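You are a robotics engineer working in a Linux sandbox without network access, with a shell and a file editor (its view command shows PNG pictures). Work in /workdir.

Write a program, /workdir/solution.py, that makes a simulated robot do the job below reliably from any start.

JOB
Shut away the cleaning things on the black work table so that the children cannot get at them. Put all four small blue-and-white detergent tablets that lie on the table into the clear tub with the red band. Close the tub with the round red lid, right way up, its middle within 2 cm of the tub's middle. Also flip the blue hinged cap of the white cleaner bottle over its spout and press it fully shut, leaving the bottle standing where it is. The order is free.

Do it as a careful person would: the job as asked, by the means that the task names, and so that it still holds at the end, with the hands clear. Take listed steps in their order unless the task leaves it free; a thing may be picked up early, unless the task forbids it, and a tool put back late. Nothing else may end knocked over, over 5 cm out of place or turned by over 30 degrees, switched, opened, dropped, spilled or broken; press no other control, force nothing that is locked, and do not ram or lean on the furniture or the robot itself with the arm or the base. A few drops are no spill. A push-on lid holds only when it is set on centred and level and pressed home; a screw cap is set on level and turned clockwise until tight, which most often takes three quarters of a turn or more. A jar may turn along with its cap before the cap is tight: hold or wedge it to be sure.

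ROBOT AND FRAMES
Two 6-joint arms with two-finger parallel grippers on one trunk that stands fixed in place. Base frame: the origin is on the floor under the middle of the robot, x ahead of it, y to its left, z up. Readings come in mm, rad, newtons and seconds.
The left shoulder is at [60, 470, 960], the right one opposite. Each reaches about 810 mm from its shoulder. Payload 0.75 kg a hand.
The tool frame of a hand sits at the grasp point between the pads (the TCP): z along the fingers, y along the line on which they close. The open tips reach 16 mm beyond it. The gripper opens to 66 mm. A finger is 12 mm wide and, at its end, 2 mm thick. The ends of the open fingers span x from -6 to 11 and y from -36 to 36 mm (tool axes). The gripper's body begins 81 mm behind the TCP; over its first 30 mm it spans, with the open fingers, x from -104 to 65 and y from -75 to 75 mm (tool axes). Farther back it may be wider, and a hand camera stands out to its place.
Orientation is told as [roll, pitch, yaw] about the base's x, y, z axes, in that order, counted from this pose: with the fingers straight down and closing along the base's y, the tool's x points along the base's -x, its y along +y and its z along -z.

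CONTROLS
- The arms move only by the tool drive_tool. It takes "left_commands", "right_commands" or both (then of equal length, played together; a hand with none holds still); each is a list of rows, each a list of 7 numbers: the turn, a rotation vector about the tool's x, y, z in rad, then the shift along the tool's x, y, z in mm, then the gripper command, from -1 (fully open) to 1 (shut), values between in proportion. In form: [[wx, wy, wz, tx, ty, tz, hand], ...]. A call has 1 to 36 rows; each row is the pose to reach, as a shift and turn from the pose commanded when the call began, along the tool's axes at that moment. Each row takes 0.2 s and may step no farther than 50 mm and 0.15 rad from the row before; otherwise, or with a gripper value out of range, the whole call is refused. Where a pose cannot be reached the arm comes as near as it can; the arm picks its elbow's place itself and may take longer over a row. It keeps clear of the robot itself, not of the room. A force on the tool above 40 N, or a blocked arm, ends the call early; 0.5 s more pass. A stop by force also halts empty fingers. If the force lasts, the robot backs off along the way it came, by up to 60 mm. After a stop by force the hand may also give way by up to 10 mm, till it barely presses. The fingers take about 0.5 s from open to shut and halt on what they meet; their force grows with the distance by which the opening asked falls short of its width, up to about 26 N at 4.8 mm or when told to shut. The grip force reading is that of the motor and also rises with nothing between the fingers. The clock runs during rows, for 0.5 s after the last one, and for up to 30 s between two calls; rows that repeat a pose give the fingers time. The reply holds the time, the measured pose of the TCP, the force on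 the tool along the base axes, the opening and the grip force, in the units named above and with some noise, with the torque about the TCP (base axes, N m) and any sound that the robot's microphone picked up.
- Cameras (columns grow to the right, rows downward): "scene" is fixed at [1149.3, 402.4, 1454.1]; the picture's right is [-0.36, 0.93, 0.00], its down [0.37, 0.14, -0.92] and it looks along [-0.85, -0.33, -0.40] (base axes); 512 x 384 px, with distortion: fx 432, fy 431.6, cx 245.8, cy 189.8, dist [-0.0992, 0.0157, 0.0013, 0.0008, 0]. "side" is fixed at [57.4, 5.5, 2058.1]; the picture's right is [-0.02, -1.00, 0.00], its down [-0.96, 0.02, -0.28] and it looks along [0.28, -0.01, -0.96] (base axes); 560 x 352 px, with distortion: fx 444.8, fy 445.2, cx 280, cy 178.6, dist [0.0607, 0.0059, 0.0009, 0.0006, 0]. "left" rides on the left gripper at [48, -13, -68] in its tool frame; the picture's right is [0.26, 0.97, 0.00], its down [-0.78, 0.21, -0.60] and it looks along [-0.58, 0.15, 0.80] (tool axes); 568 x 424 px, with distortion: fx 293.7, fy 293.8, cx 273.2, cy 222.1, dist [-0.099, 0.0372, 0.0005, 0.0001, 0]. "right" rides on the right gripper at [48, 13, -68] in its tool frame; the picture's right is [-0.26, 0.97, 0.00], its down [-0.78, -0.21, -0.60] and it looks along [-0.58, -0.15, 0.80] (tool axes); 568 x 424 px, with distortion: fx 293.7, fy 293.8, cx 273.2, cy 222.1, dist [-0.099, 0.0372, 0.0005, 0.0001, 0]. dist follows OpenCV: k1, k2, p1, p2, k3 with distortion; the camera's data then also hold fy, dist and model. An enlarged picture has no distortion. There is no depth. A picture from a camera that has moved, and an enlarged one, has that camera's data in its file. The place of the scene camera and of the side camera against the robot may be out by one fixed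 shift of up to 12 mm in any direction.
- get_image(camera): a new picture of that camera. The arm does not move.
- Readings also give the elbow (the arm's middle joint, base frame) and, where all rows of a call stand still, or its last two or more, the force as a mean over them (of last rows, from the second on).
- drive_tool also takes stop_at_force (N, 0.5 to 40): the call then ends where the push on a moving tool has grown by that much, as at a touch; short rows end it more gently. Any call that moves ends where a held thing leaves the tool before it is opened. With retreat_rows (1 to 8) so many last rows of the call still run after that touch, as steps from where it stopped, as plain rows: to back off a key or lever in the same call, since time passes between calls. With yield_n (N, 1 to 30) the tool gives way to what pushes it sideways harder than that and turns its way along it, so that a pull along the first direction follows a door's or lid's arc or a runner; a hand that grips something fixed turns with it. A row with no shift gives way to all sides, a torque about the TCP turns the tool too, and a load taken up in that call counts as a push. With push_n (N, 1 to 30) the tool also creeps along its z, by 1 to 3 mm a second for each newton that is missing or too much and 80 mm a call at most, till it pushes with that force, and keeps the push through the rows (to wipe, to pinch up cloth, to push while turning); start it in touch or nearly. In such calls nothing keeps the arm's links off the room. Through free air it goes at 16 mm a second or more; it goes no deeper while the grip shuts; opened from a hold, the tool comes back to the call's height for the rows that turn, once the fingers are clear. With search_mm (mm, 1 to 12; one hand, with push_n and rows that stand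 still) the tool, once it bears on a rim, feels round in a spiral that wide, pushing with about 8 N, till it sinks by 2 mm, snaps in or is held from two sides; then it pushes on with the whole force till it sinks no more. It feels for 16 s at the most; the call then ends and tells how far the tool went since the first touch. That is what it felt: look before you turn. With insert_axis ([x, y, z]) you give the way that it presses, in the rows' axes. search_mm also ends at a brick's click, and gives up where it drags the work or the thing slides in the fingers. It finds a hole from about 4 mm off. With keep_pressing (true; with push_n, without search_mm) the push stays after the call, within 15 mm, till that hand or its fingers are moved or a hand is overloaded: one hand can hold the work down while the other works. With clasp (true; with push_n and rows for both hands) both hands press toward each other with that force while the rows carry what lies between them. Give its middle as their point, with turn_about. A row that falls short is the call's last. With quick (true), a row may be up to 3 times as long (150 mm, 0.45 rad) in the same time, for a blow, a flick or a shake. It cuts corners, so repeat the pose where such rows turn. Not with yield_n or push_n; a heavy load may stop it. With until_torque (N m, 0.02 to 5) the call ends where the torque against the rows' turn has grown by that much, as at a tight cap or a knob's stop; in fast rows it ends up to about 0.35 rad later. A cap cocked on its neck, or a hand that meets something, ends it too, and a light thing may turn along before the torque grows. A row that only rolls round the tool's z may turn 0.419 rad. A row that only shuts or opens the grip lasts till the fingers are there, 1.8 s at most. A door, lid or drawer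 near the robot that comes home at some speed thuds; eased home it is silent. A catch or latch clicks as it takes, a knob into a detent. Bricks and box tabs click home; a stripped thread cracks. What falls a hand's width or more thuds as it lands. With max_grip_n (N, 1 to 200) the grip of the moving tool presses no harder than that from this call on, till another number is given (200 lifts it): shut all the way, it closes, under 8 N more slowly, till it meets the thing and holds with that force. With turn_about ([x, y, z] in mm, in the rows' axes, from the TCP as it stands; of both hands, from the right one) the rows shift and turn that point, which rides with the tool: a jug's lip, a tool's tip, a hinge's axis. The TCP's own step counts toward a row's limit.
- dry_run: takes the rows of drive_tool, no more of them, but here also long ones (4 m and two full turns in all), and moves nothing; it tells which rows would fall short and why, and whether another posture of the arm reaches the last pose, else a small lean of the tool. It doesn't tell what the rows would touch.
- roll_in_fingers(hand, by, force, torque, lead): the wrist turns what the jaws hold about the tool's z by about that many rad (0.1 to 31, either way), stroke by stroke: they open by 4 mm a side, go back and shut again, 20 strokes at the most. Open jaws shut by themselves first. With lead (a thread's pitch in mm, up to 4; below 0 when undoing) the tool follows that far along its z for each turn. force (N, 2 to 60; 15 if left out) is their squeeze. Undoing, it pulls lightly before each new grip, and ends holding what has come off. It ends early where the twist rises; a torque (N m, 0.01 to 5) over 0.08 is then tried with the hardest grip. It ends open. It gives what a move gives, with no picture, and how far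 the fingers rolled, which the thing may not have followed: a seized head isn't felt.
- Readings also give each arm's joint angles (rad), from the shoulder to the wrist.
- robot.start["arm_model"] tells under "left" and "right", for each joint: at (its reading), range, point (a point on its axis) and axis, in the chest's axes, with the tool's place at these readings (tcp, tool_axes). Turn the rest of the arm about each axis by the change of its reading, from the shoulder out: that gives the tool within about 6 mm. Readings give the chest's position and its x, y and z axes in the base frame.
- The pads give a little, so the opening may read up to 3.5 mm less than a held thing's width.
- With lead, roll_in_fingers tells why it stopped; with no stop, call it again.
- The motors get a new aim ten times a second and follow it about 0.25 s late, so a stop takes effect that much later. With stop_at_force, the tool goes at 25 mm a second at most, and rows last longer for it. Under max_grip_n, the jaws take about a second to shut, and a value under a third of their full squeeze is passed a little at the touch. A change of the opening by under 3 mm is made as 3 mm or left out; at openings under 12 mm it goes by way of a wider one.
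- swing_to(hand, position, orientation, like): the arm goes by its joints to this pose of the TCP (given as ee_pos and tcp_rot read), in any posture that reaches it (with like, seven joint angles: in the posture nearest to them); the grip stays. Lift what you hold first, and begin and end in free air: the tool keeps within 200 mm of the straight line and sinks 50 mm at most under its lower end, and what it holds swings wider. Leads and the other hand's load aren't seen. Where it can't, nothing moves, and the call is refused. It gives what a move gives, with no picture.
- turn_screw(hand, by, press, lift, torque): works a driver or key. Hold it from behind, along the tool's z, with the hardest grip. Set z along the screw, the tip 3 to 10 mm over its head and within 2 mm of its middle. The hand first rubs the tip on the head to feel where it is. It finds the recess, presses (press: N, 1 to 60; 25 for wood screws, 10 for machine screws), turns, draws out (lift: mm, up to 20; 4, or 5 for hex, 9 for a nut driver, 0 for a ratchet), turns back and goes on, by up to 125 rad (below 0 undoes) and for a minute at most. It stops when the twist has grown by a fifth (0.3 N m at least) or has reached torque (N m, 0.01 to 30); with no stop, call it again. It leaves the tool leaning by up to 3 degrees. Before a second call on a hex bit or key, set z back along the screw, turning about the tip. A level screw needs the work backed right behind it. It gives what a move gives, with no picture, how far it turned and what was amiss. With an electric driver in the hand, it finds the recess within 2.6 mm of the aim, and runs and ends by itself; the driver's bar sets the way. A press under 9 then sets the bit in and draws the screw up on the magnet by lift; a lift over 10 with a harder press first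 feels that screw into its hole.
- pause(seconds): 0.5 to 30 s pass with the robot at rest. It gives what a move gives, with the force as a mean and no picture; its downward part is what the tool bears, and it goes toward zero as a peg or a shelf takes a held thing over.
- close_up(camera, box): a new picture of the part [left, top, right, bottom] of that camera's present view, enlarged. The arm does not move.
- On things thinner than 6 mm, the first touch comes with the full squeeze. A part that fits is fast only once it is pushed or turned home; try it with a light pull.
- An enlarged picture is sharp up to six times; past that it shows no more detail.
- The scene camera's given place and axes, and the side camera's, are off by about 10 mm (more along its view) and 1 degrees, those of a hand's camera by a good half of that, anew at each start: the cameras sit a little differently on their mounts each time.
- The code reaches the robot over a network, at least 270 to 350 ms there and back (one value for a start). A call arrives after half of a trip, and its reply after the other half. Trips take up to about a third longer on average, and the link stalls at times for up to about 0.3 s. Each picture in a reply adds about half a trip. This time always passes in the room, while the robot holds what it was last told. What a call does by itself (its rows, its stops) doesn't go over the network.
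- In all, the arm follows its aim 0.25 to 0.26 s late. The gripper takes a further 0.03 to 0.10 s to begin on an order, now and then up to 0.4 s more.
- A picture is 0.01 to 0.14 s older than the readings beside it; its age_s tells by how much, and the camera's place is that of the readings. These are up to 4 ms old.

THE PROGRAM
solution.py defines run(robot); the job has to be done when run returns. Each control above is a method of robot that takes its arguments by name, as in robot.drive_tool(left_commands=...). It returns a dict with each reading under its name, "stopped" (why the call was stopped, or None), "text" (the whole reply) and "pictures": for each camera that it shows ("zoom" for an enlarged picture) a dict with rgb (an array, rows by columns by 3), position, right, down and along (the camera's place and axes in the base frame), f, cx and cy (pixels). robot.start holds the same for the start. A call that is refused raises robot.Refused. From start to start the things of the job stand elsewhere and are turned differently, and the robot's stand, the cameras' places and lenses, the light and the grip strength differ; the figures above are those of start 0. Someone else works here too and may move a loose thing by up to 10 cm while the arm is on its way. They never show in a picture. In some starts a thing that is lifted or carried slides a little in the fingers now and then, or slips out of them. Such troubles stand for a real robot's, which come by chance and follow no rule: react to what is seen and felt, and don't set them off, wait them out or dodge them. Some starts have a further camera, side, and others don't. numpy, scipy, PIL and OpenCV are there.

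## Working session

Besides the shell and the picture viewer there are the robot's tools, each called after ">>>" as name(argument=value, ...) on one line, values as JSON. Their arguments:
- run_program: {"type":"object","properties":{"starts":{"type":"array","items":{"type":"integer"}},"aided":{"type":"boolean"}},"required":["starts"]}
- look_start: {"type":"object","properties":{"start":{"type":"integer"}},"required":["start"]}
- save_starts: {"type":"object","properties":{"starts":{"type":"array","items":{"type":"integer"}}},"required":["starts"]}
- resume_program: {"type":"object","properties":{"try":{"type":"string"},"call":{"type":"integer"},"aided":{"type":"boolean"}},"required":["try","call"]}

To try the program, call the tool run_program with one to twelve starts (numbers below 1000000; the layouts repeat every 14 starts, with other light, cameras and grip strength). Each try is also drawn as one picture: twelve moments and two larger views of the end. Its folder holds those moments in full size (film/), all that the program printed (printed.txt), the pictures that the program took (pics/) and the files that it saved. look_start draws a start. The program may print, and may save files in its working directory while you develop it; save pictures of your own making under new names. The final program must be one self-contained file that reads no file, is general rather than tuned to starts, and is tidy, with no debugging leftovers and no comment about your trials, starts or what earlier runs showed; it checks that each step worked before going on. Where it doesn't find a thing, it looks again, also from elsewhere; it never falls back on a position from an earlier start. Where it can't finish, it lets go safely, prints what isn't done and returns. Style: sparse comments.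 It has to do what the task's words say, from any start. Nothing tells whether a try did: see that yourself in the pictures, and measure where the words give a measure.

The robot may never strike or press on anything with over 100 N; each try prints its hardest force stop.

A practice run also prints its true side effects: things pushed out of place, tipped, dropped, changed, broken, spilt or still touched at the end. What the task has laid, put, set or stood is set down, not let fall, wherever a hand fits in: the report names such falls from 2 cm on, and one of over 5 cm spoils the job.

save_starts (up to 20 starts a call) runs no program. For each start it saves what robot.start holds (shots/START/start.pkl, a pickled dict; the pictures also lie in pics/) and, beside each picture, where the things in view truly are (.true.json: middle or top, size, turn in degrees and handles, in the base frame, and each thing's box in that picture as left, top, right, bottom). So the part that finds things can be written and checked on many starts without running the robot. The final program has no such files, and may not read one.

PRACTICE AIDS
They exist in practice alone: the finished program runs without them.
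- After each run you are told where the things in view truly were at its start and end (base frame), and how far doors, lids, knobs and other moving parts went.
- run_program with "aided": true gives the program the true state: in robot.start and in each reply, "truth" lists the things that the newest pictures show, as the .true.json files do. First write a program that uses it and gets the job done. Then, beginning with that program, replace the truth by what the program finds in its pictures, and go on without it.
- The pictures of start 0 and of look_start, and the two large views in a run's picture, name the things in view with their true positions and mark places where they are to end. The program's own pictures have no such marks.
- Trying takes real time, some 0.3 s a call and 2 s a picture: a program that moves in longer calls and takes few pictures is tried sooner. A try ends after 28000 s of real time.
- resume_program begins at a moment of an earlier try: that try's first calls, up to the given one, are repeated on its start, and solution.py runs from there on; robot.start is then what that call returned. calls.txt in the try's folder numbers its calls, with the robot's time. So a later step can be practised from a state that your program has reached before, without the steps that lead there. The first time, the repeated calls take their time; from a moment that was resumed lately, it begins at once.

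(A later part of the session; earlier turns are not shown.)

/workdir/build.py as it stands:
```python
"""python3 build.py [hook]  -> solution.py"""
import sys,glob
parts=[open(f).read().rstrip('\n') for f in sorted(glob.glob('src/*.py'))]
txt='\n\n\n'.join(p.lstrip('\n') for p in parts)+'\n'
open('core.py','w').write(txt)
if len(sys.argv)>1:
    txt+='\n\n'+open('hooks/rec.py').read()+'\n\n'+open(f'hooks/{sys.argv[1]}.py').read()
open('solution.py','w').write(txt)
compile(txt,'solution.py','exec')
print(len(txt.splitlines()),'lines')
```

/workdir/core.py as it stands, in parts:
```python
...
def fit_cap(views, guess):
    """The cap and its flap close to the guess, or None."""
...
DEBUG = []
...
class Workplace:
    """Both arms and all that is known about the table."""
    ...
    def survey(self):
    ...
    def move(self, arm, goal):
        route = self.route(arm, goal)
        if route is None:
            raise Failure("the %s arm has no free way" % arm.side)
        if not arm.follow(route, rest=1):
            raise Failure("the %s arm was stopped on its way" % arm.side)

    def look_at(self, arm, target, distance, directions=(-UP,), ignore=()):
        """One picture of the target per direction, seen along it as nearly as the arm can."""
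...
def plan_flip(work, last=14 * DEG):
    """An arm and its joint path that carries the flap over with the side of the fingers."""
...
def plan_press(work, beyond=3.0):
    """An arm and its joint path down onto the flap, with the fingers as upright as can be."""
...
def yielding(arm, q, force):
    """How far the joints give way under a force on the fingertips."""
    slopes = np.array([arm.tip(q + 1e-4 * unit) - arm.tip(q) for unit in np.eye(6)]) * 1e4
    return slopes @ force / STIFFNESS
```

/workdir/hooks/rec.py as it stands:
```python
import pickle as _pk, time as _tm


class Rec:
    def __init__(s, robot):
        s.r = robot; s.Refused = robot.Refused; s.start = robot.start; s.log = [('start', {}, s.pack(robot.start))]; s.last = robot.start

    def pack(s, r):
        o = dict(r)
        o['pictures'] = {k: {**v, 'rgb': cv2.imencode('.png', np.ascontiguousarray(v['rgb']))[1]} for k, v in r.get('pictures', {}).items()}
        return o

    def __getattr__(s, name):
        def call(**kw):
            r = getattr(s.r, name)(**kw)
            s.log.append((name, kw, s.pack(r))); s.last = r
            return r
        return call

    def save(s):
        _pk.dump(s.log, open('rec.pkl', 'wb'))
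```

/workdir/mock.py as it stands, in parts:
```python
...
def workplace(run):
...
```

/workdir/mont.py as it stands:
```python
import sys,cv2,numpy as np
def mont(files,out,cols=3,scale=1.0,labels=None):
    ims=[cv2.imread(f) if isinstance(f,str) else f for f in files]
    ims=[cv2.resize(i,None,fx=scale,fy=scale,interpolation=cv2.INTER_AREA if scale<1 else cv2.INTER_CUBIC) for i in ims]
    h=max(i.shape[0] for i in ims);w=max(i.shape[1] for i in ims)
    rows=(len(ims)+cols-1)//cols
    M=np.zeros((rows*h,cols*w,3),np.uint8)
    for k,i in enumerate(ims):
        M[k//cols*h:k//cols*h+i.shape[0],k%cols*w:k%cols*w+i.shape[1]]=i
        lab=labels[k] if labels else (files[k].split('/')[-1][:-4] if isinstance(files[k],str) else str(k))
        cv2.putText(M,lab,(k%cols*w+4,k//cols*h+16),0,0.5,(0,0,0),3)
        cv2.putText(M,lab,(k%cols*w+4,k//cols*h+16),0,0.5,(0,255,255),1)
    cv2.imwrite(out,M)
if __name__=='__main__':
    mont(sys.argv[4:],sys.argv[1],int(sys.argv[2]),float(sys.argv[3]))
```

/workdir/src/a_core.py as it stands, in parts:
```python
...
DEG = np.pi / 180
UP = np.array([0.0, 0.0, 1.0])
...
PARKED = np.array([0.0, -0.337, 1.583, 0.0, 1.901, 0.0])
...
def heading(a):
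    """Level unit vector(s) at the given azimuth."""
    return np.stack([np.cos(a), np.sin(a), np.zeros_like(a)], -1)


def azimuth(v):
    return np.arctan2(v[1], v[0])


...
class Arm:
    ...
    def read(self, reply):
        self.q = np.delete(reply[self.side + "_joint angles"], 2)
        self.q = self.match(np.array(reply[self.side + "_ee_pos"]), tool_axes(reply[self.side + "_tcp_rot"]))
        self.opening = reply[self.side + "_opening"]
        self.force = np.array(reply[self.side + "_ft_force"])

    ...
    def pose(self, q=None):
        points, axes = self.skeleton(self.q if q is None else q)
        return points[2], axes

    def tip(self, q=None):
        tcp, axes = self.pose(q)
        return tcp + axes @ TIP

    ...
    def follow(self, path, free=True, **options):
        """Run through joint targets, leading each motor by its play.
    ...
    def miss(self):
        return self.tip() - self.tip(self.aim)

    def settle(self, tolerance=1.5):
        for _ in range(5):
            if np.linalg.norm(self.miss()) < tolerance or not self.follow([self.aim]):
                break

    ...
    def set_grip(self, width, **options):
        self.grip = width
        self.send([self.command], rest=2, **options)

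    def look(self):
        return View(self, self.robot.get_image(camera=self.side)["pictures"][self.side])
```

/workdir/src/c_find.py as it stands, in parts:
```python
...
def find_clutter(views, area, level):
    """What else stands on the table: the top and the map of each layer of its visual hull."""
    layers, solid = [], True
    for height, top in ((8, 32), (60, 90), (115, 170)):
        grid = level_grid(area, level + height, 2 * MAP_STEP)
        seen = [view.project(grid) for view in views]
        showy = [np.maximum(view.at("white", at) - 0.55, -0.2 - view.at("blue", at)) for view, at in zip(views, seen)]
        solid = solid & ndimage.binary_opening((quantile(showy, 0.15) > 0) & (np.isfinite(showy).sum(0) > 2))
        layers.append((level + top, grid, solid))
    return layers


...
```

View /workdir/v/m.png

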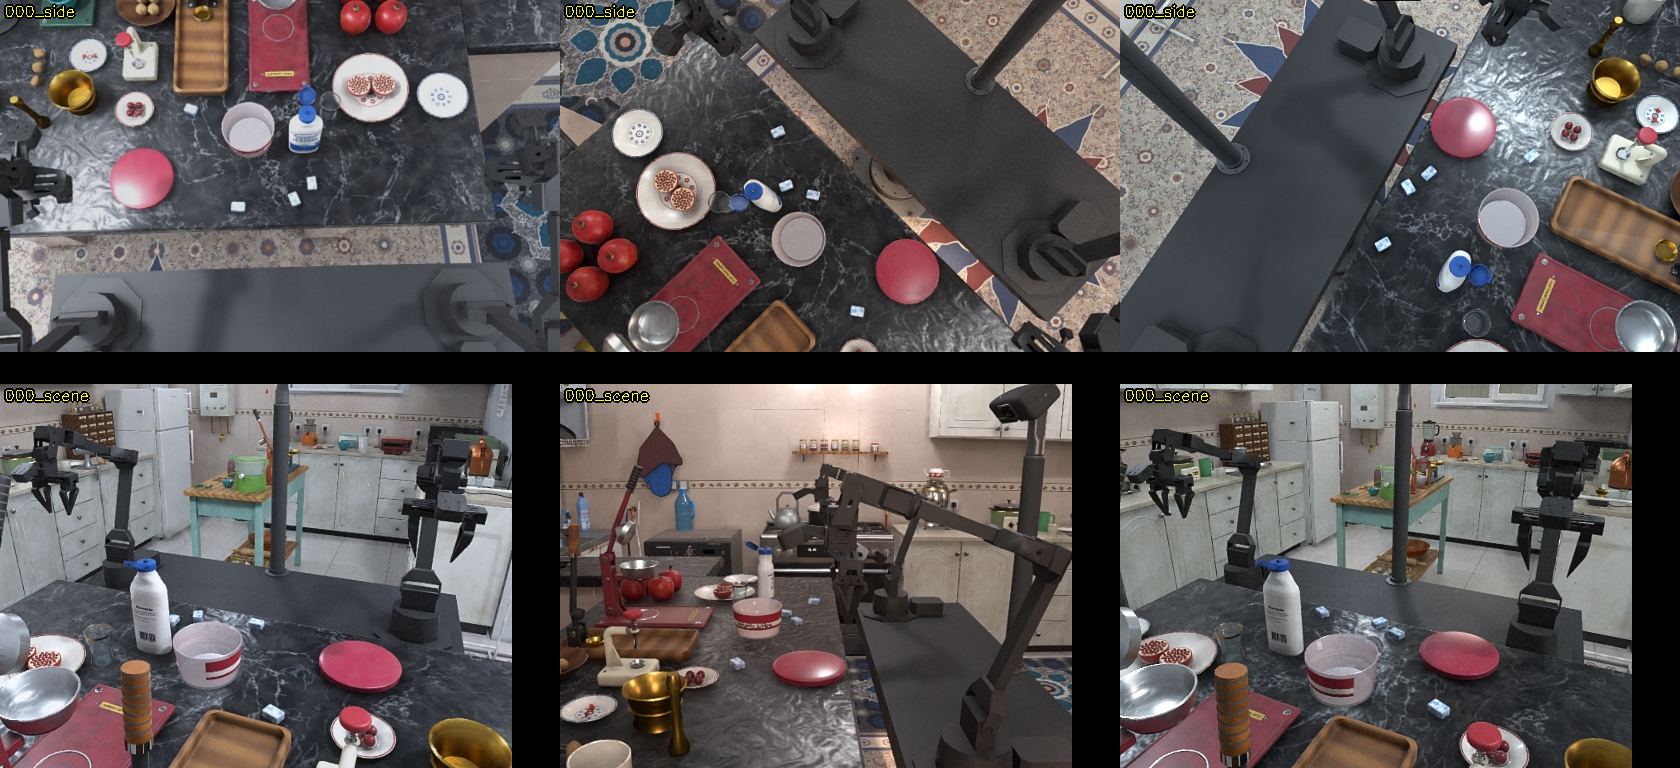

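```bash
cd /workdir && cat > t.py <<'E'
from mock import *
w=workplace('runs/010_start14')
seen=set()
for t in w.truth:
    if t['name'] in seen: continue
    seen.add(t['name']);print({k:v for k,v in t.items() if k in('name','centre','top','size','foot_top_z')})
E
python3 t.py
```

```text
{'name': 'detergent tablet', 'centre': [339.0, -39.0, 936.0], 'size': [34.0, 23.0, 16.0], 'foot_top_z': [928.0, 944.0]}
{'name': 'detergent tub', 'centre': [519.0, 75.0, 966.0], 'size': [136.0, 136.0, 75.0], 'foot_top_z': [928.0, 1003.0]}
{'name': 'red tub lid', 'centre': [407.0, 359.0, 937.0], 'size': [166.0, 166.0, 19.0], 'foot_top_z': [928.0, 947.0]}
{'name': 'cream cleaner flip lid', 'centre': [530.0, -70.0, 1142.0]}
{'name': 'brass pestle', 'centre': [575.0, 635.0, 998.0], 'size': [38.0, 38.0, 140.0], 'foot_top_z': [928.0, 1068.0]}
{'name': 'sour cherry', 'centre': [593.0, 401.0, 942.0], 'size': [19.0, 19.0, 20.0], 'foot_top_z': [932.0, 952.0]}
{'name': 'saucer', 'centre': [605.0, 390.0, 937.0], 'size': [104.0, 104.0, 19.0], 'foot_top_z': [928.0, 947.0]}
{'name': 'side plate', 'centre': [620.0, -455.0, 937.0], 'size': [136.0, 136.0, 19.0], 'foot_top_z': [928.0, 947.0]}
{'name': 'brass mortar', 'centre': [640.0, 540.0, 964.0], 'size': [116.0, 110.0, 72.0], 'foot_top_z': [928.0, 1000.0]}
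{'name': 'pomegranate half', 'centre': [650.0, -294.0, 947.0], 'size': [64.0, 64.0, 30.0], 'foot_top_z': [932.0, 962.0]}
{'name': 'cherry stoner plunger', 'centre': [730.0, 380.0, 1071.0]}
{'name': 'cream cleaner', 'centre': [490.0, -70.0, 1031.0], 'size': [80.0, 46.0, 205.0], 'foot_top_z': [928.0, 1133.0]}
{'name': 'tea glass', 'centre': [580.0, -140.0, 969.0], 'size': [56.0, 53.0, 83.0], 'foot_top_z': [928.0, 1011.0]}
{'name': 'pomegranate plate', 'centre': [650.0, -260.0, 939.0], 'size': [210.0, 210.0, 23.0], 'foot_top_z': [928.0, 951.0]}
{'name': 'pomegranate press', 'centre': [808.0, -10.0, 1031.0], 'size': [170.0, 315.0, 207.0], 'foot_top_z': [928.0, 1135.0]}
{'name': 'press lever', 'centre': [884.0, -10.0, 1220.0]}
{'name': 'cherry stoner', 'centre': [750.0, 380.0, 991.0], 'size': [90.0, 110.0, 126.0], 'foot_top_z': [928.0, 1054.0]}
{'name': 'nutcracker', 'centre': [815.0, 210.0, 960.0], 'size': [150.0, 340.0, 65.0], 'foot_top_z': [928.0, 993.0]}
```

```bash
cd /workdir && sed -i 's/((8, 32), (60, 90), (115, 170))/((8, 32), (60, 90))/' src/c_find.py && rm -f sv/*/wp.pkl runs/010*/wp.pkl && python3 build.py && cat > t.py <<'E'
from mock import *
for k in range(14):
    w=workplace('sv/%d'%k)
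    t=time.time()
    out=[]
    for f in (plan_flip,plan_press):
        a,p=f(w);R=a.pose(p[0])[1]
        out+=[a.side,len(p),round(azimuth(R[:,2])/DEG),round(np.degrees(np.arccos(-R[2,2]))),p[0],]
    print(k,w.cap.top[:2],*out,round(time.time()-t,1))
E
python3 t.py
```

```text
995 lines
0 [488. -72.] right 46 98 95 [ 0.2   0.72  1.02  1.67  1.51 -1.75] right 10 43 40 [0.75 0.46 0.58 0.   1.39 1.55] 0.0
1 [ 488. -174.] right 46 97 95 [ 0.02  0.64  1.15  1.65  1.67 -1.85] right 10 35 30 [0.61 0.32 0.73 0.02 1.54 1.5 ] 0.0
2 [444. -22.] left 46 -100 95 [ 0.4   0.71  1.04  1.7   1.39 -1.7 ] right 11 49 40 [0.86 0.49 0.53 0.01 1.43 1.57] 0.0
3 [542. -60.] right 46 79 95 [ 0.25  0.59  1.26  1.74  1.2  -1.89] right 11 40 50 [ 0.71  0.53  0.56 -0.05  1.22  1.59] 0.1
4 [444. -74.] right 46 101 95 [ 0.22  0.6   1.23  1.69  1.58 -1.82] right 12 46 35 [0.8  0.37 0.69 0.02 1.49 1.58] 0.0
5 [440. -76.] right 46 104 95 [ 0.26  0.65  1.14  1.59  1.59 -1.8 ] right 11 46 35 [ 0.83  0.37  0.69 -0.07  1.47  1.55] 0.0
6 [492. -30.] right 46 89 95 [ 0.3   0.6   1.23  1.8   1.27 -1.91] right 12 46 50 [0.79 0.4  0.76 0.06 1.07 1.53] 0.1
7 [492.  26.] left 46 -89 95 [ 0.27  0.6   1.22  1.79  1.33 -1.9 ] left 11 -46 50 [ 0.78  0.43  0.73  0.03  1.16 -1.6 ] 0.1
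8 [488. -72.] right 46 99 95 [ 0.22  0.75  0.96  1.66  1.52 -1.71] right 12 43 40 [0.75 0.44 0.61 0.   1.37 1.58] 0.0
9 [496. -62.] right 46 89 95 [ 0.23  0.59  1.25  1.71  1.42 -1.86] right 12 43 45 [ 0.74  0.39  0.73 -0.01  1.29  1.57] 0.1
10 [494. -66.] right 46 98 95 [ 0.23  0.75  0.95  1.62  1.53 -1.74] right 11 43 45 [ 0.77  0.38  0.76 -0.06  1.24  1.54] 0.0
11 [450. -22.] right 46 98 95 [ 0.3   0.61  1.21  1.77  1.45 -1.85] right 11 49 45 [0.83 0.37 0.76 0.07 1.25 1.55] 0.1
12 [544. -74.] right 46 80 95 [ 0.21  0.59  1.26  1.82  1.23 -1.87] right 12 39 50 [0.68 0.45 0.7  0.05 1.13 1.6 ] 0.1
13 [484. -76.] right 46 98 95 [ 0.22  0.69  1.06  1.65  1.48 -1.82] right 12 43 40 [ 0.76  0.4   0.67 -0.01  1.32  1.51] 0.0
```

```bash
cd /workdir && cat >> hooks/rec.py <<'E'


def tr(robot, *names):
    out = []
    for t in robot.last.get('truth', []):
        if any(n == t['name'] for n in names):
            out.append([t.get(k) for k in ('centre', 'now', 'yaw', 'tilt') if k in t])
    return out


def snd(reply):
    return [l for l in reply['text'].split('\n') if not l.startswith(('time', 'left', 'right', 'chest'))]


np.set_printoptions(linewidth=200, suppress=True, precision=1)
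E
cat > hooks/exp2.py <<'E'
def run(robot):
    robot = Rec(robot)
    try:
        w = Workplace(robot); w.survey()
        arm, _ = plan_flip(w)
        side = np.sign(w.cap.top[1] - arm.shoulder[1])
        c = w.cap.top + 20 * heading(w.cap.yaw)
        vs = w.look_at(arm, c, 185, [np.array(d, float) for d in ((1, 0.3 * side, -.5), (0, side, -.2))], ignore=('cap', 'bottle'))
        w.cap = fit_cap(vs, w.cap); print(w.cap, DEBUG[-1][1:])
        obs = arm.other
        w.look_at(obs, c, 230, [np.array((0, -side, -.1), float)], ignore=('cap', 'bottle'))
        arm, path = plan_flip(w)
        w.move(arm, path[0]); print('miss', arm.miss()); arm.settle(); print('miss', arm.miss())
        N = ('cream cleaner flip lid', 'cream cleaner')
        for k in range(1, len(path), 5):
            arm.follow(path[k:k + 5]); s = snd(arm.reply); m = arm.miss()
            obs.look()
            print(k, arm.tip() - w.cap.top, m, tr(robot, *N), s)
        arm, path = plan_press(w)
        w.move(arm, path[0]); arm.settle()
        arm.follow(path[1:3]); arm.settle(1.0); print('miss', arm.miss())
        arm.follow(path[3:]); obs.look()
        print(arm.tip() - w.cap.top, arm.force, tr(robot, *N), snd(arm.reply))
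        q = path[-1]
        for f in range(3, 37, 3):
            ok = arm.follow([q + yielding(arm, q, -f * UP)], free=False); s = snd(arm.reply)
            obs.look()
            print(f, arm.tip() - w.cap.top, arm.force, tr(robot, *N), s)
            if not ok or 'click' in arm.reply['text']: break
        arm.follow(path[::-1], free=False); obs.look()
        print(tr(robot, *N))
        w.move(arm, PARKED)
    finally:
        robot.save()
E
python3 build.py exp2
```

```text
1069 lines
```

>>> run_program(starts=[14,17], aided=true)

```text
start 14: the program ran to its end; ended at 180 s after 105 calls; force stops 1, the hardest at 40 N; side effects: none; picture: runs/011_start14/film.png
truly, at the start (base frame, mm): detergent tablet middle [339.0, -39.0, 936.0], turned -159.0 degrees; detergent tub middle [519.0, 75.0, 966.0], turned -99.0 degrees; detergent tablet middle [323.0, 107.0, 936.0], turned -94.0 degrees; detergent tablet middle [603.0, 237.0, 936.0], turned -112.0 degrees; detergent tablet middle [380.0, -87.0, 936.0], turned 4.0 degrees; red tub lid middle [407.0, 359.0, 937.0], turned 120.0 degrees; cream cleaner flip lid middle [530.0, -70.0, 1142.0], turned to 150.0 degrees (shut 0.0, open 150.0); brass pestle middle [575.0, 635.0, 998.0], turned -90.0 degrees; sour cherry middle [593.0, 401.0, 942.0], turned -90.0 degrees; sour cherry middle [593.0, 378.0, 942.0], turned -90.0 degrees; saucer middle [605.0, 390.0, 937.0], turned -90.0 degrees; sour cherry middle [616.0, 401.0, 942.0], turned -90.0 degrees; side plate middle [620.0, -455.0, 937.0], turned -90.0 degrees; sour cherry middle [616.0, 378.0, 942.0], turned -90.0 degrees; brass mortar middle [640.0, 540.0, 964.0], turned -90.0 degrees; pomegranate half middle [650.0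, -294.0, 947.0], turned -90.0 degrees
truly, at the end (base frame, mm): detergent tablet middle [339.0, -39.0, 936.0], turned -159.0 degrees; detergent tub middle [519.0, 75.0, 966.0], turned -99.0 degrees; detergent tablet middle [323.0, 107.0, 936.0], turned -94.0 degrees; detergent tablet middle [603.0, 237.0, 936.0], turned -112.0 degrees; detergent tablet middle [380.0, -87.0, 936.0], turned 4.0 degrees; red tub lid middle [407.0, 359.0, 937.0], turned 120.0 degrees; cream cleaner flip lid middle [516.0, -70.0, 1155.0], turned to 96.6 degrees (shut 0.0, open 150.0); cream cleaner middle [491.0, -71.0, 1031.0], turned -88.0 degrees; tea glass middle [580.0, -140.0, 969.0], turned -90.0 degrees; pomegranate press middle [808.0, -10.0, 1031.0], turned -90.0 degrees; sour cherry middle [593.0, 378.0, 942.0], turned -90.0 degrees; cherry stoner plunger middle [730.0, 380.0, 1071.0], slid to -0.0 (shut 0.0, open 22.0); press lever middle [884.0, -10.0, 1220.0], turned to 0.0 degrees (shut 0.0, open 62.0); sour cherry middle [616.0, 378.0, 942.0], turned -90.0 degrees; pomegranate half middle [650.0, -226.0, 947.0], turned -90.0 degrees; nutcracker middle [815.0, 210.0, 960.0], turned -90.0 degrees
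truly, parts that move: cream cleaner flip lid turns from 0 (shut) to 150 (open) degrees: 150 at the start, 91.7 to 150 on the way, 96.6 at the end; cherry stoner plunger slides from 0 (shut) to 22 (open) mm: -0 at the start, -0 to -0 on the way, -0 at the end; press lever turns from 0 (shut) to 62 (open) degrees: 0 at the start, 0 to 0 on the way, 0 at the end
Cap(top=array([ 488.4,  -71.3, 1134.7]), yaw=np.float64(0.004786802330445055), swing=np.float64(2.588801751144585)) (np.float64(0.8083333333333333), 4.0)
miss [ 2.4 -1.3 -4.5]
miss [ 0.6  0.3 -1.5]
1 [ 64.9 -46.7 -10.4] [-1.  -1.7  3.3] [[[530.0, -70.0, 1142.0], 150.0], [[490.0, -70.0, 1031.0], -90.0, 0]] []
6 [ 60.3 -17.   -4.9] [-0.4 -0.3  6.2] [[[530.0, -70.0, 1142.0], 150.0], [[490.0, -70.0, 1031.0], -90.0, 0]] []
11 [ 55.3   1.  -10.7] [ 2.3  0.8 -8.8] [[[530.0, -70.0, 1142.0], 150.0], [[490.0, -70.0, 1031.0], -90.0, 0]] []
16 [50.9  2.7 -2.1] [  4.2   2.5 -20.5] [[[522.0, -67.0, 1149.0], 129.4], [[489.0, -69.0, 1031.0], -88.0, 2]] []
21 [37.8  1.9  8.6] [  5.8   1.7 -21.6] [[[503.0, -66.0, 1156.0], 109.5], [[483.0, -69.0, 1032.0], -88.0, 5]] []
26 [19.2  2.9 19.7] [  3.5   2.8 -13.5] [[[526.0, -68.0, 1152.0], 108.4], [[494.0, -70.0, 1031.0], -88.0, 1]] []
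31 [ 2.9  0.3 11.6] [  4.4   0.4 -11.6] [[[520.0, -69.0, 1154.0], 102.8], [[492.0, -70.0, 1031.0], -88.0, 0]] []
36 [ 0.1 -9.3 45.8] [-0.5  2.3 -4.2] [[[517.0, -69.0, 1155.0], 91.7], [[492.0, -70.0, 1031.0], -88.0, 0]] []
41 [  0.2 -23.7  75.2] [-2.5 -0.6 -1.6] [[[517.0, -69.0, 1155.0], 91.7], [[492.0, -70.0, 1031.0], -88.0, 0]] []
miss [  1.    0.7 -12.2]
[-0.5  1.6 -4.7] [19.9 20.1 13.4] [[[518.0, -69.0, 1154.0], 96.6], [[492.0, -70.0, 1031.0], -88.0, 0]] []
3 [-1.4  0.5 -7.8] [9.1 8.5 7.7] [[[518.0, -69.0, 1154.0], 96.6], [[492.0, -70.0, 1031.0], -88.0, 0]] []
6 [ -4.8  -3.  -15.5] [-6.1 -4.1 -3.2] [[[518.0, -69.0, 1154.0], 96.6], [[492.0, -70.0, 1031.0], -88.0, 0]] []
9 [ -5.6  -4.8 -18.7] [-2.7 -3.2  1.9] [[[518.0, -69.0, 1154.0], 96.6], [[492.0, -70.0, 1031.0], -88.0, 0]] []
12 [ -6.3  -5.2 -18.7] [0.1 1.1 8.7] [[[517.0, -70.0, 1155.0], 96.6], [[492.0, -70.0, 1031.0], -88.0, 0]] []
15 [ -7.9  -5.5 -18.5] [ 9.1  7.9 20.3] [[[516.0, -70.0, 1155.0], 96.6], [[491.0, -70.0, 1031.0], -88.0, 1]] []
18 [ -9.6  -6.8 -17.9] [-0.1 -0.4 18.4] [[[513.0, -71.0, 1155.0], 96.6], [[490.0, -71.0, 1031.0], -88.0, 1]] []
21 [-11.2  -7.3 -17.3] [8.3 8.2 7.9] [[[519.0, -68.0, 1155.0], 96.6], [[492.0, -70.0, 1031.0], -88.0, 0]] ['stops so far: 1, the hardest at 40 N', 'stopped in row 1 (right hand): the force on the tool passed its limit at 40 N (the readings are from after the stop); the commanded pose is now the measured one']
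[[[516.0, -70.0, 1155.0], 96.6], [[491.0, -71.0, 1031.0], -88.0, 1]]

start 17: the program ran to its end; ended at 181 s after 105 calls; force stops 4, the hardest at 40 N; side effects: cream cleaner tipped; wash tab on the floor; cream cleaner was pushed out of place; picture: runs/011_start17/film.png
truly, at the start (base frame, mm): detergent tablet middle [402.0, 17.0, 936.0], turned 44.0 degrees; detergent tub middle [589.0, 80.0, 966.0], turned 82.0 degrees; detergent tablet middle [475.0, 67.0, 936.0], turned -12.0 degrees; detergent tablet middle [651.0, 242.0, 936.0], turned 143.0 degrees; detergent tablet middle [358.0, -114.0, 936.0], turned 174.0 degrees; red tub lid middle [437.0, 313.0, 937.0], turned -156.0 degrees; cream cleaner flip lid middle [580.0, -70.0, 1142.0], turned to 150.0 degrees (shut 0.0, open 150.0); brass pestle middle [625.0, 635.0, 998.0], turned -90.0 degrees; sour cherry middle [643.0, 401.0, 942.0], turned -90.0 degrees; sour cherry middle [643.0, 378.0, 942.0], turned -90.0 degrees; saucer middle [655.0, 390.0, 937.0], turned -90.0 degrees; sour cherry middle [666.0, 401.0, 942.0], turned -90.0 degrees; sour cherry middle [666.0, 378.0, 942.0], turned -90.0 degrees; side plate middle [670.0, -455.0, 937.0], turned -90.0 degrees; brass mortar middle [690.0, 540.0, 964.0], turned -90.0 degrees
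truly, at the end (base frame, mm): detergent tablet middle [402.0, 17.0, 936.0], turned 44.0 degrees; detergent tub middle [589.0, 80.0, 966.0], turned 82.0 degrees; detergent tablet middle [475.0, 67.0, 936.0], turned -12.0 degrees; detergent tablet middle [651.0, 242.0, 936.0], turned 143.0 degrees; detergent tablet middle [274.0, 328.0, 12.0], turned 26.0 degrees; red tub lid middle [437.0, 313.0, 937.0], turned -156.0 degrees; cream cleaner flip lid middle [294.0, -159.0, 951.0], turned to 5.1 degrees (shut 0.0, open 150.0); tea glass middle [630.0, -140.0, 969.0], turned -90.0 degrees; cream cleaner middle [399.0, -127.0, 951.0], turned -73.0 degrees; sour cherry middle [643.0, 378.0, 942.0], turned -90.0 degrees; sour cherry middle [666.0, 378.0, 942.0], turned -90.0 degrees; saucer middle [655.0, 390.0, 937.0], turned -90.0 degrees; pomegranate half middle [700.0, -226.0, 947.0], turned -90.0 degrees; sour cherry middle [643.0, 401.0, 942.0], turned -90.0 degrees; cherry stoner plunger middle [780.0, 380.0, 1071.0], slid to -0.0 (shut 0.0, open 22.0); sour cherry middle [666.0, 401.0, 942.0], turned -90.0 degrees
truly, parts that move: cream cleaner flip lid turns from 0 (shut) to 150 (open) degrees: 150 at the start, 5.1 to 150 on the way, 5.1 at the end; cherry stoner plunger slides from 0 (shut) to 22 (open) mm: -0 at the start, -0 to -0 on the way, -0 at the end; press lever turns from 0 (shut) to 62 (open) degrees: 0 at the start, 0 to 0 on the way, 0 at the end
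 the measured one']
36 [ 17.9  -0.1 -11. ] [0. 0. 0.] [[[522.0, -67.0, 1158.0], 109.9], [[519.0, -72.0, 1032.0], -98.0, 13]] ['stops so far: 4, the hardest at 40 N', 'stopped in row 4 (right hand): the force on the tool passed its limit at 40 N (the readings are from after the stop); the commanded pose is now the measured one']
41 [  6.2 -22.   61.4] [ 10.7   1.3 -16.6] [[[306.0, -176.0, 977.0], 5.2], [[409.0, -142.0, 965.0], -74.0, 84]] ['stops so far: 4, the hardest at 40 N']
miss [-0.1 -0.6 -0.4]
[-3.7 -0.9 13.5] [22.1 17.  12.8] [[[294.0, -159.0, 951.0], 5.1], [[399.0, -127.0, 951.0], -73.0, 90]] ['stops so far: 4, the hardest at 40 N']
3 [-4.8 -3.   3.6] [2.2 2.  6.4] [[[294.0, -159.0, 951.0], 5.1], [[399.0, -127.0, 951.0], -73.0, 90]] ['stops so far: 4, the hardest at 40 N']
6 [ -6.5  -3.5 -12.4] [-1.9 -1.1  3.3] [[[294.0, -159.0, 951.0], 5.1], [[399.0, -127.0, 951.0], -73.0, 90]] ['stops so far: 4, the hardest at 40 N']
9 [ -8.6  -4.1 -26.2] [-4.9 -4.2  0.4] [[[294.0, -159.0, 951.0], 5.1], [[399.0, -127.0, 951.0], -73.0, 90]] ['stops so far: 4, the hardest at 40 N']
12 [-10.1  -5.7 -40. ] [-2.1 -3.1  1.2] [[[294.0, -159.0, 951.0], 5.1], [[399.0, -127.0, 951.0], -73.0, 90]] ['stops so far: 4, the hardest at 40 N']
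15 [-11.8  -7.5 -53.6] [-1.6 -2.9  2.5] [[[294.0, -159.0, 951.0], 5.1], [[399.0, -127.0, 951.0], -73.0, 90]] ['stops so far: 4, the hardest at 40 N']
18 [-14.3  -9.2 -66.2] [1.6 1.7 4.9] [[[294.0, -159.0, 951.0], 5.1], [[399.0, -127.0, 951.0], -73.0, 90]] ['stops so far: 4, the hardest at 40 N']
21 [-16.9 -11.6 -79.8] [0.9 1.4 4.9] [[[294.0, -159.0, 951.0], 5.1], [[399.0, -127.0, 951.0], -73.0, 90]] ['stops so far: 4, the hardest at 40 N']
24 [-20.2 -14.  -93.4] [3.5 1.5 6.7] [[[294.0, -159.0, 951.0], 5.1], [[399.0, -127.0, 951.0], -73.0, 90]] ['stops so far: 4, the hardest at 40 N']
27 [ -23.6  -15.5 -105.8] [2.1 1.5 5.8] [[[294.0, -159.0, 951.0], 5.1], [[399.0, -127.0, 951.0], -73.0, 90]] ['stops so far: 4, the hardest at 40 N']
30 [ -27.1  -18.9 -117.5] [0.9 0.8 3.8] [[[294.0, -159.0, 951.0], 5.1], [[399.0, -127.0, 951.0], -73.0, 90]] ['stops so far: 4, the hardest at 40 N']
33 [ -30.4  -21.3 -130.4] [2.2 1.4 4.5] [[[294.0, -159.0, 951.0], 5.1], [[399.0, -127.0, 951.0], -73.0, 90]] ['stops so far: 4, the hardest at 40 N']
36 [ -35.   -24.9 -142.5] [1.8 0.7 4.7] [[[294.0, -159.0, 951.0], 5.1], [[399.0, -127.0, 951.0], -73.0, 90]] ['stops so far: 4, the hardest at 40 N']
[[[294.0, -159.0, 951.0], 5.1], [[399.0, -127.0, 951.0], -73.0, 90]]
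```

```bash
cd /workdir && head -12 runs/011_start17/printed.txt | cut -c1-250; A=$(ls runs/011_start14/pics/*left.png | tail -19 | head -12); python3 - $A <<'E'
import sys,cv2
from mont import mont
mont([cv2.imread(f)[0:330,100:500] for f in sys.argv[1:]],'v/m.png',4,1.1,[f[-12:] for f in sys.argv[1:]])
E
```

```text
Cap(top=array([ 542. ,  -61.6, 1136.1]), yaw=np.float64(0.03164696550250464), swing=np.float64(2.5742539488526766)) (np.float64(0.8875), 4.0)
miss [ 0.8 -1.  -1.5]
miss [ 0.2  0.4 -0.8]
1 [ 54.9 -43.9 -19.1] [ 0.2 -0.3 -0.8] [[[580.0, -70.0, 1142.0], 150.0], [[540.0, -70.0, 1031.0], -90.0, 0]] []
6 [ 59.1 -14.8 -17.5] [ 0.4  0.4 -1.7] [[[580.0, -70.0, 1142.0], 150.0], [[540.0, -70.0, 1031.0], -90.0, 0]] []
11 [ 59.9   0.4 -12.8] [ 3.6 -1.4 -6.1] [[[579.0, -68.0, 1142.0], 149.1], [[540.0, -69.0, 1031.0], -90.0, 1]] []
16 [54.3  6.2 -3.8] [  1.2   4.5 -19.4] [[[550.0, -63.0, 1157.0], 75.2], [[537.0, -67.0, 1032.0], -89.0, 3]] []
21 [54.4  5.  -5.9] [0. 0. 0.] [[[552.0, -63.0, 1157.0], 80.5], [[537.0, -67.0, 1032.0], -89.0, 3]] ['stops so far: 1, the hardest at 40 N', 'stopped in row 5 (right hand): the force on the tool passed its limit at 40 N (the readings are from after t
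26 [47.9  3.9 -9. ] [0. 0. 0.] [[[548.0, -64.0, 1158.0], 89.9], [[534.0, -68.0, 1032.0], -92.0, 5]] ['stops so far: 2, the hardest at 40 N', 'stopped in row 5 (right hand): the force on the tool passed its limit at 40 N (the readings are from after t
31 [35.2  3.1 -9.9] [0. 0. 0.] [[[536.0, -65.0, 1158.0], 98.0], [[528.0, -70.0, 1032.0], -95.0, 9]] ['stops so far: 3, the hardest at 40 N', 'stopped in row 4 (right hand): the force on the tool passed its limit at 40 N (the readings are from after t
36 [ 17.9  -0.1 -11. ] [0. 0. 0.] [[[522.0, -67.0, 1158.0], 109.9], [[519.0, -72.0, 1032.0], -98.0, 13]] ['stops so far: 4, the hardest at 40 N', 'stopped in row 4 (right hand): the force on the tool passed its limit at 40 N (the readings are from af
41 [  6.2 -22.   61.4] [ 10.7   1.3 -16.6] [[[306.0, -176.0, 977.0], 5.2], [[409.0, -142.0, 965.0], -74.0, 84]] ['stops so far: 4, the hardest at 40 N']
```

View /workdir/v/m.png

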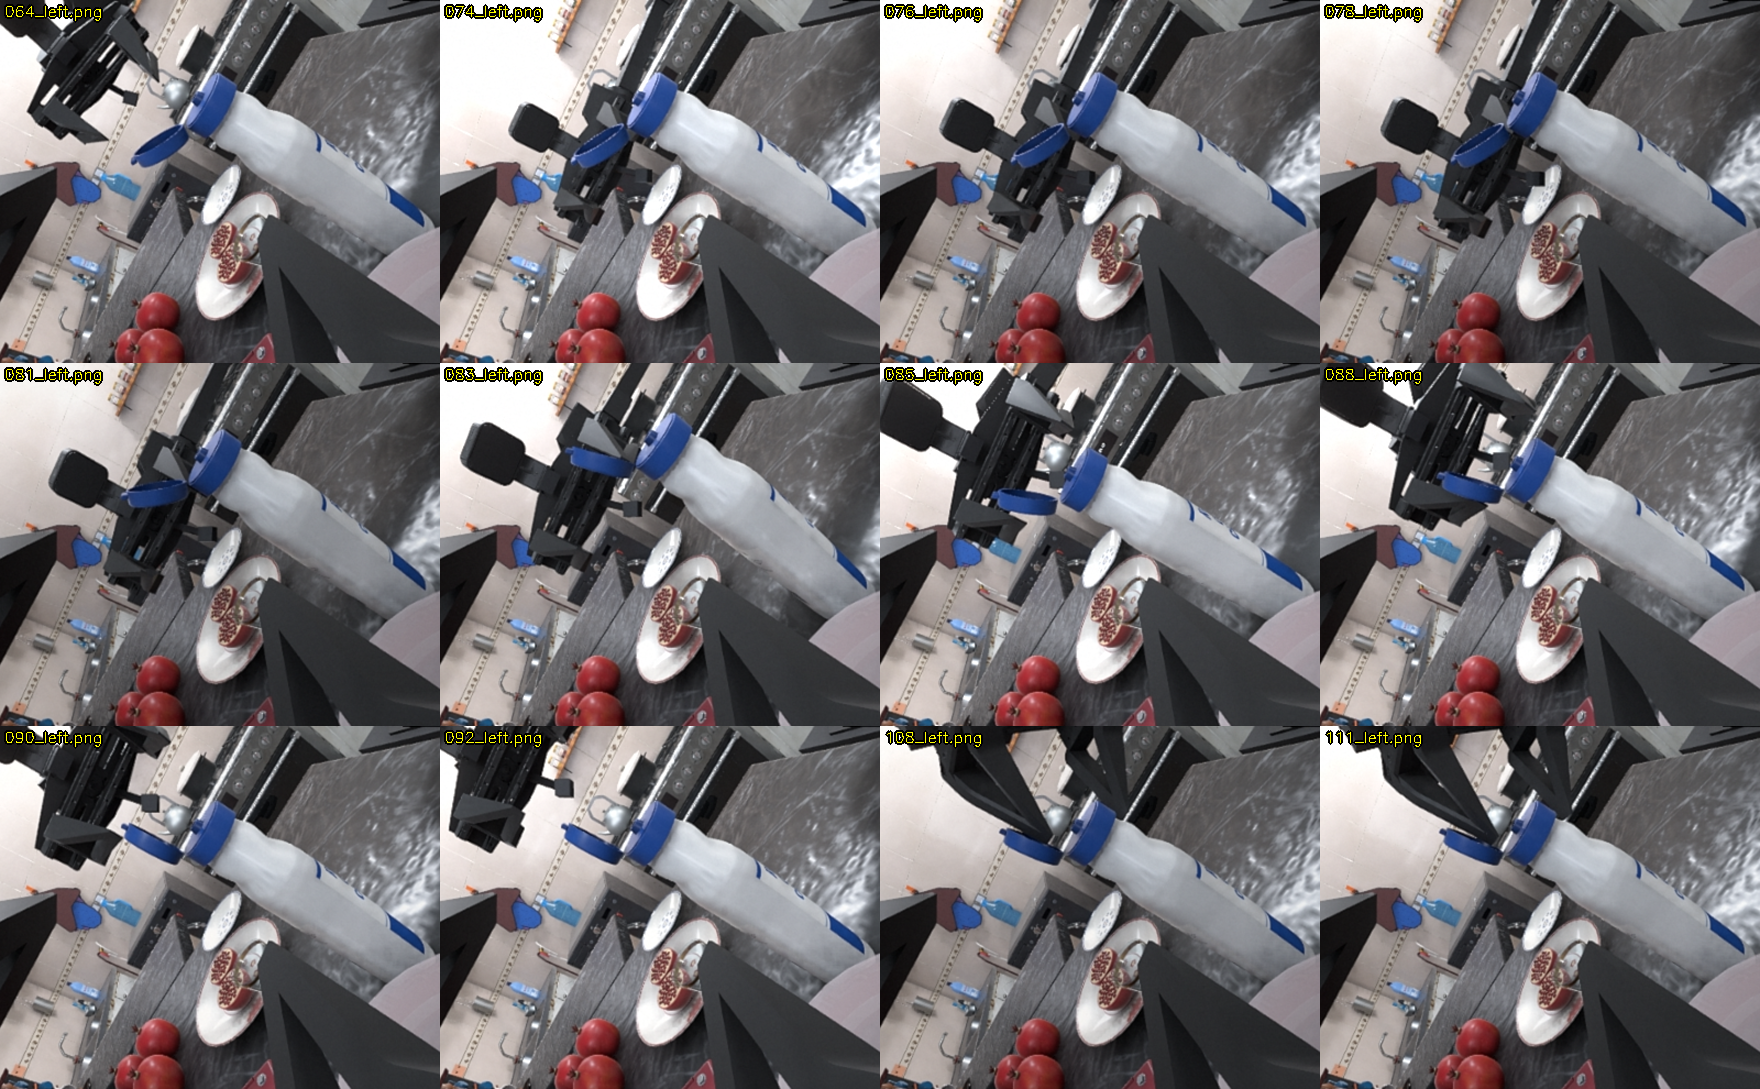

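```bash
cd /workdir && python3 - <<'E'
s=open('hooks/exp2.py').read()
s=s.replace("        w.move(arm, path[0]); print('miss'","        arm.set_grip(0)\n        w.move(arm, path[0]); print('miss'")
s=s.replace("arm.follow(path[k:k + 5]); s","ok = arm.follow(path[k:k + 5], free=k < 10); s")
s=s.replace("m, tr(robot, *N), s)\n","m, tr(robot, *N), s)\n            if not ok: return\n")
s=s.replace("        w.move(arm, path[0]); arm.settle()","        arm.set_grip(0); w.move(arm, path[0]); arm.settle()")
s=s.replace("range(3, 37, 3)","range(2, 25, 2)")
open('hooks/exp2.py','w').write(s)
E
python3 build.py exp2
```

```text
1071 lines
```

>>> run_program(starts=[14,17], aided=true)

```text
start 14: the program ran to its end; ended at 167 s after 90 calls; force stops 0; side effects: none; picture: runs/012_start14/film.png
truly, at the start (base frame, mm): detergent tablet middle [339.0, -39.0, 936.0], turned -159.0 degrees; detergent tub middle [519.0, 75.0, 966.0], turned -99.0 degrees; detergent tablet middle [323.0, 107.0, 936.0], turned -94.0 degrees; detergent tablet middle [603.0, 237.0, 936.0], turned -112.0 degrees; detergent tablet middle [380.0, -87.0, 936.0], turned 4.0 degrees; red tub lid middle [407.0, 359.0, 937.0], turned 120.0 degrees; cream cleaner flip lid middle [530.0, -70.0, 1142.0], turned to 150.0 degrees (shut 0.0, open 150.0); brass pestle middle [575.0, 635.0, 998.0], turned -90.0 degrees; sour cherry middle [593.0, 401.0, 942.0], turned -90.0 degrees; sour cherry middle [593.0, 378.0, 942.0], turned -90.0 degrees; saucer middle [605.0, 390.0, 937.0], turned -90.0 degrees; sour cherry middle [616.0, 401.0, 942.0], turned -90.0 degrees; side plate middle [620.0, -455.0, 937.0], turned -90.0 degrees; sour cherry middle [616.0, 378.0, 942.0],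 turned -90.0 degrees; brass mortar middle [640.0, 540.0, 964.0], turned -90.0 degrees; pomegranate half middle [650.0, -294.0, 947.0], turned -90.0 degrees
truly, at the end (base frame, mm): detergent tablet middle [339.0, -39.0, 936.0], turned -159.0 degrees; detergent tub middle [519.0, 75.0, 966.0], turned -99.0 degrees; detergent tablet middle [323.0, 107.0, 936.0], turned -94.0 degrees; detergent tablet middle [603.0, 237.0, 936.0], turned -112.0 degrees; detergent tablet middle [380.0, -87.0, 936.0], turned 4.0 degrees; red tub lid middle [407.0, 359.0, 937.0], turned 120.0 degrees; cream cleaner flip lid middle [490.0, -70.0, 1138.0], turned to -0.0 degrees (shut 0.0, open 150.0); cream cleaner middle [490.0, -70.0, 1031.0], turned -90.0 degrees; tea glass middle [580.0, -140.0, 969.0], turned -90.0 degrees; pomegranate press middle [808.0, -10.0, 1031.0], turned -90.0 degrees; sour cherry middle [593.0, 378.0, 942.0], turned -90.0 degrees; press lever middle [884.0, -10.0, 1220.0], turned to 0.0 degrees (shut 0.0, open 62.0); cherry stoner plunger middle [730.0, 380.0, 1071.0], slid to -0.0 (shut 0.0, open 22.0); sour cherry middle [616.0, 378.0, 942.0], turned -90.0 degrees; pomegranate half middle [650.0, -226.0, 947.0], turned -90.0 degrees; nutcracker middle [815.0, 210.0, 960.0], turned -90.0 degrees
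truly, parts that move: cream cleaner flip lid turns from 0 (shut) to 150 (open) degrees: 150 at the start, -0 to 150 on the way, -0 at the end; cherry stoner plunger slides from 0 (shut) to 22 (open) mm: -0 at the start, -0 to -0 on the way, -0 at the end; press lever turns from 0 (shut) to 62 (open) degrees: 0 at the start, 0 to 0 on the way, 0 at the end
Cap(top=array([ 488.7,  -70.9, 1134.8]), yaw=np.float64(0.0002457105287835509), swing=np.float64(2.5832651604228385)) (np.float64(0.8541666666666666), 4.0)
miss [ 1.9 -1.8 -0.1]
miss [ 0.6 -1.1 -0.7]
1 [ 66.4 -44.4 -13.8] [ 0.6  0.9 -0.4] [[[530.0, -70.0, 1142.0], 150.0], [[490.0, -70.0, 1031.0], -90.0, 0]] []
6 [ 60.3 -17.1 -12.2] [-0.5 -0.1 -1.3] [[[530.0, -70.0, 1142.0], 150.0], [[490.0, -70.0, 1031.0], -90.0, 0]] []
11 [56.5  1.3 -9.1] [ 3.5  1.3 -7.3] [[[530.0, -70.0, 1142.0], 150.0], [[490.0, -70.0, 1031.0], -90.0, 0]] []
16 [49.7  0.9 10.7] [ 3.1  0.9 -7.8] [[[525.0, -70.0, 1148.0], 128.0], [[490.0, -70.0, 1031.0], -90.0, 0]] []
21 [33.8  1.1 23.8] [ 1.9  1.1 -6.5] [[[514.0, -70.0, 1155.0], 89.3], [[490.0, -70.0, 1031.0], -90.0, 0]] []
26 [16.2  0.7 28.1] [ 0.6  0.7 -5.1] [[[499.0, -70.0, 1152.0], 46.3], [[490.0, -70.0, 1031.0], -90.0, 0]] []
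31 [-1.6  2.  18.4] [-0.1  2.  -4.8] [[[490.0, -70.0, 1140.0], 5.1], [[490.0, -70.0, 1031.0], -90.0, 0]] []
36 [-1.  -9.6 51.1] [-1.5  2.   1.1] [[[490.0, -70.0, 1140.0], 5.1], [[490.0, -70.0, 1031.0], -90.0, 0]] []
41 [  0.2 -21.   77.1] [-2.4  2.1  0.3] [[[490.0, -70.0, 1140.0], 5.1], [[490.0, -70.0, 1031.0], -90.0, 0]] []
miss [-0.6  0.1 -0.1]
[-1.8  0.5 13.4] [18.3 18.4 14.9] [[[489.0, -70.0, 1140.0], 4.8], [[490.0, -70.0, 1031.0], -90.0, 0]] []
2 [-3.4 -0.6 12.3] [ 7.6  8.6 13.4] [[[488.0, -71.0, 1140.0], 3.6], [[489.0, -71.0, 1031.0], -90.0, 1]] []
4 [-4.9 -1.4 10.9] [11.7 12.1 20.4] [[[486.0, -72.0, 1139.0], 0.3], [[488.0, -71.0, 1031.0], -90.0, 1]] ['heard: click']
[[[490.0, -70.0, 1138.0], -0.0], [[490.0, -70.0, 1031.0], -90.0, 0]]

start 17: the program ran to its end; ended at 174 s after 91 calls; force stops 0; side effects: none; picture: runs/012_start17/film.png
truly, at the start (base frame, mm): detergent tablet middle [402.0, 17.0, 936.0], turned 44.0 degrees; detergent tub middle [589.0, 80.0, 966.0], turned 82.0 degrees; detergent tablet middle [475.0, 67.0, 936.0], turned -12.0 degrees; detergent tablet middle [651.0, 242.0, 936.0], turned 143.0 degrees; detergent tablet middle [358.0, -114.0, 936.0], turned 174.0 degrees; red tub lid middle [437.0, 313.0, 937.0], turned -156.0 degrees; cream cleaner flip lid middle [580.0, -70.0, 1142.0], turned to 150.0 degrees (shut 0.0, open 150.0); brass pestle middle [625.0, 635.0, 998.0], turned -90.0 degrees; sour cherry middle [643.0, 401.0, 942.0], turned -90.0 degrees; sour cherry middle [643.0, 378.0, 942.0], turned -90.0 degrees; saucer middle [655.0, 390.0, 937.0], turned -90.0 degrees; sour cherry middle [666.0, 401.0, 942.0], turned -90.0 degrees; sour cherry middle [666.0, 378.0, 942.0], turned -90.0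 degrees; side plate middle [670.0, -455.0, 937.0], turned -90.0 degrees; brass mortar middle [690.0, 540.0, 964.0], turned -90.0 degrees
truly, at the end (base frame, mm): detergent tablet middle [402.0, 17.0, 936.0], turned 44.0 degrees; detergent tub middle [589.0, 80.0, 966.0], turned 82.0 degrees; detergent tablet middle [475.0, 67.0, 936.0], turned -12.0 degrees; detergent tablet middle [651.0, 242.0, 936.0], turned 143.0 degrees; detergent tablet middle [358.0, -114.0, 936.0], turned 174.0 degrees; red tub lid middle [437.0, 313.0, 937.0], turned -156.0 degrees; cream cleaner flip lid middle [540.0, -70.0, 1138.0], turned to -0.0 degrees (shut 0.0, open 150.0); cream cleaner middle [540.0, -70.0, 1031.0], turned -90.0 degrees; tea glass middle [630.0, -140.0, 969.0], turned -90.0 degrees; sour cherry middle [643.0, 378.0, 942.0], turned -90.0 degrees; sour cherry middle [666.0, 378.0, 942.0], turned -90.0 degrees; saucer middle [655.0, 390.0, 937.0], turned -90.0 degrees; pomegranate half middle [700.0, -226.0, 947.0], turned -90.0 degrees; sour cherry middle [643.0, 401.0, 942.0], turned -90.0 degrees; cherry stoner plunger middle [780.0, 380.0, 1071.0], slid to -0.0 (shut 0.0, open 22.0); sour cherry middle [666.0, 401.0, 942.0], turned -90.0 degrees
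truly, parts that move: cream cleaner flip lid turns from 0 (shut) to 150 (open) degrees: 150 at the start, -0 to 150 on the way, -0 at the end; cherry stoner plunger slides from 0 (shut) to 22 (open) mm: -0 at the start, -0 to -0 on the way, -0 at the end; press lever turns from 0 (shut) to 62 (open) degrees: 0 at the start, 0 to 0 on the way, 0 at the end
Cap(top=array([ 542.5,  -61.6, 1135.7]), yaw=np.float64(0.025403334922554234), swing=np.float64(2.564884127982676)) (np.float64(0.8666666666666667), 4.0)
miss [ 0.6 -0.4 -2.2]
miss [-0.6  0.6 -0.2]
1 [ 52.4 -46.4 -15.3] [-2.1 -2.5  2.6] [[[580.0, -70.0, 1142.0], 150.0], [[540.0, -70.0, 1031.0], -90.0, 0]] []
6 [ 59.7 -15.3 -15.4] [0.9 0.2 0.1] [[[580.0, -70.0, 1142.0], 150.0], [[540.0, -70.0, 1031.0], -90.0, 0]] []
11 [ 58.    2.4 -12.9] [ 1.6  1.  -6.5] [[[580.0, -70.0, 1142.0], 150.0], [[540.0, -70.0, 1031.0], -90.0, 0]] []
16 [54.3  1.9  8.4] [ 2.3  0.6 -8.7] [[[574.0, -70.0, 1150.0], 122.2], [[540.0, -70.0, 1031.0], -90.0, 0]] []
21 [40.8  2.3 25.1] [ 2.8  1.4 -7.8] [[[562.0, -70.0, 1155.0], 84.0], [[540.0, -70.0, 1031.0], -90.0, 0]] []
26 [16.9  1.2 31.1] [ 1.3  0.8 -4.9] [[[547.0, -70.0, 1151.0], 41.4], [[540.0, -70.0, 1031.0], -90.0, 0]] []
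31 [-1.9 -0.4 23.8] [-0.3  2.  -6. ] [[[541.0, -70.0, 1143.0], 14.7], [[540.0, -70.0, 1031.0], -90.0, 0]] []
36 [ -2.8 -11.3  48.4] [ 0.5  2.6 -8.2] [[[541.0, -70.0, 1143.0], 14.7], [[540.0, -70.0, 1031.0], -90.0, 0]] []
41 [ -4.8 -20.3  72.4] [-0.1  2.9 -5.6] [[[541.0, -70.0, 1143.0], 14.7], [[540.0, -70.0, 1031.0], -90.0, 0]] []
miss [ 0.6  0.5 -2.9]
[-2.2  0.  12.9] [21.2 19.5 13.6] [[[540.0, -70.0, 1140.0], 5.0], [[540.0, -70.0, 1031.0], -90.0, 0]] []
2 [-2.6 -0.6 12.1] [ 8.9  7.6 11.6] [[[539.0, -70.0, 1140.0], 3.7], [[540.0, -70.0, 1031.0], -90.0, 0]] []
4 [-3.8 -1.  11. ] [11.1 10.  16.7] [[[539.0, -71.0, 1139.0], 0.5], [[539.0, -70.0, 1031.0], -90.0, 0]] ['heard: click']
[[[540.0, -70.0, 1138.0], -0.0], [[540.0, -70.0, 1031.0], -90.0, 0]]
```

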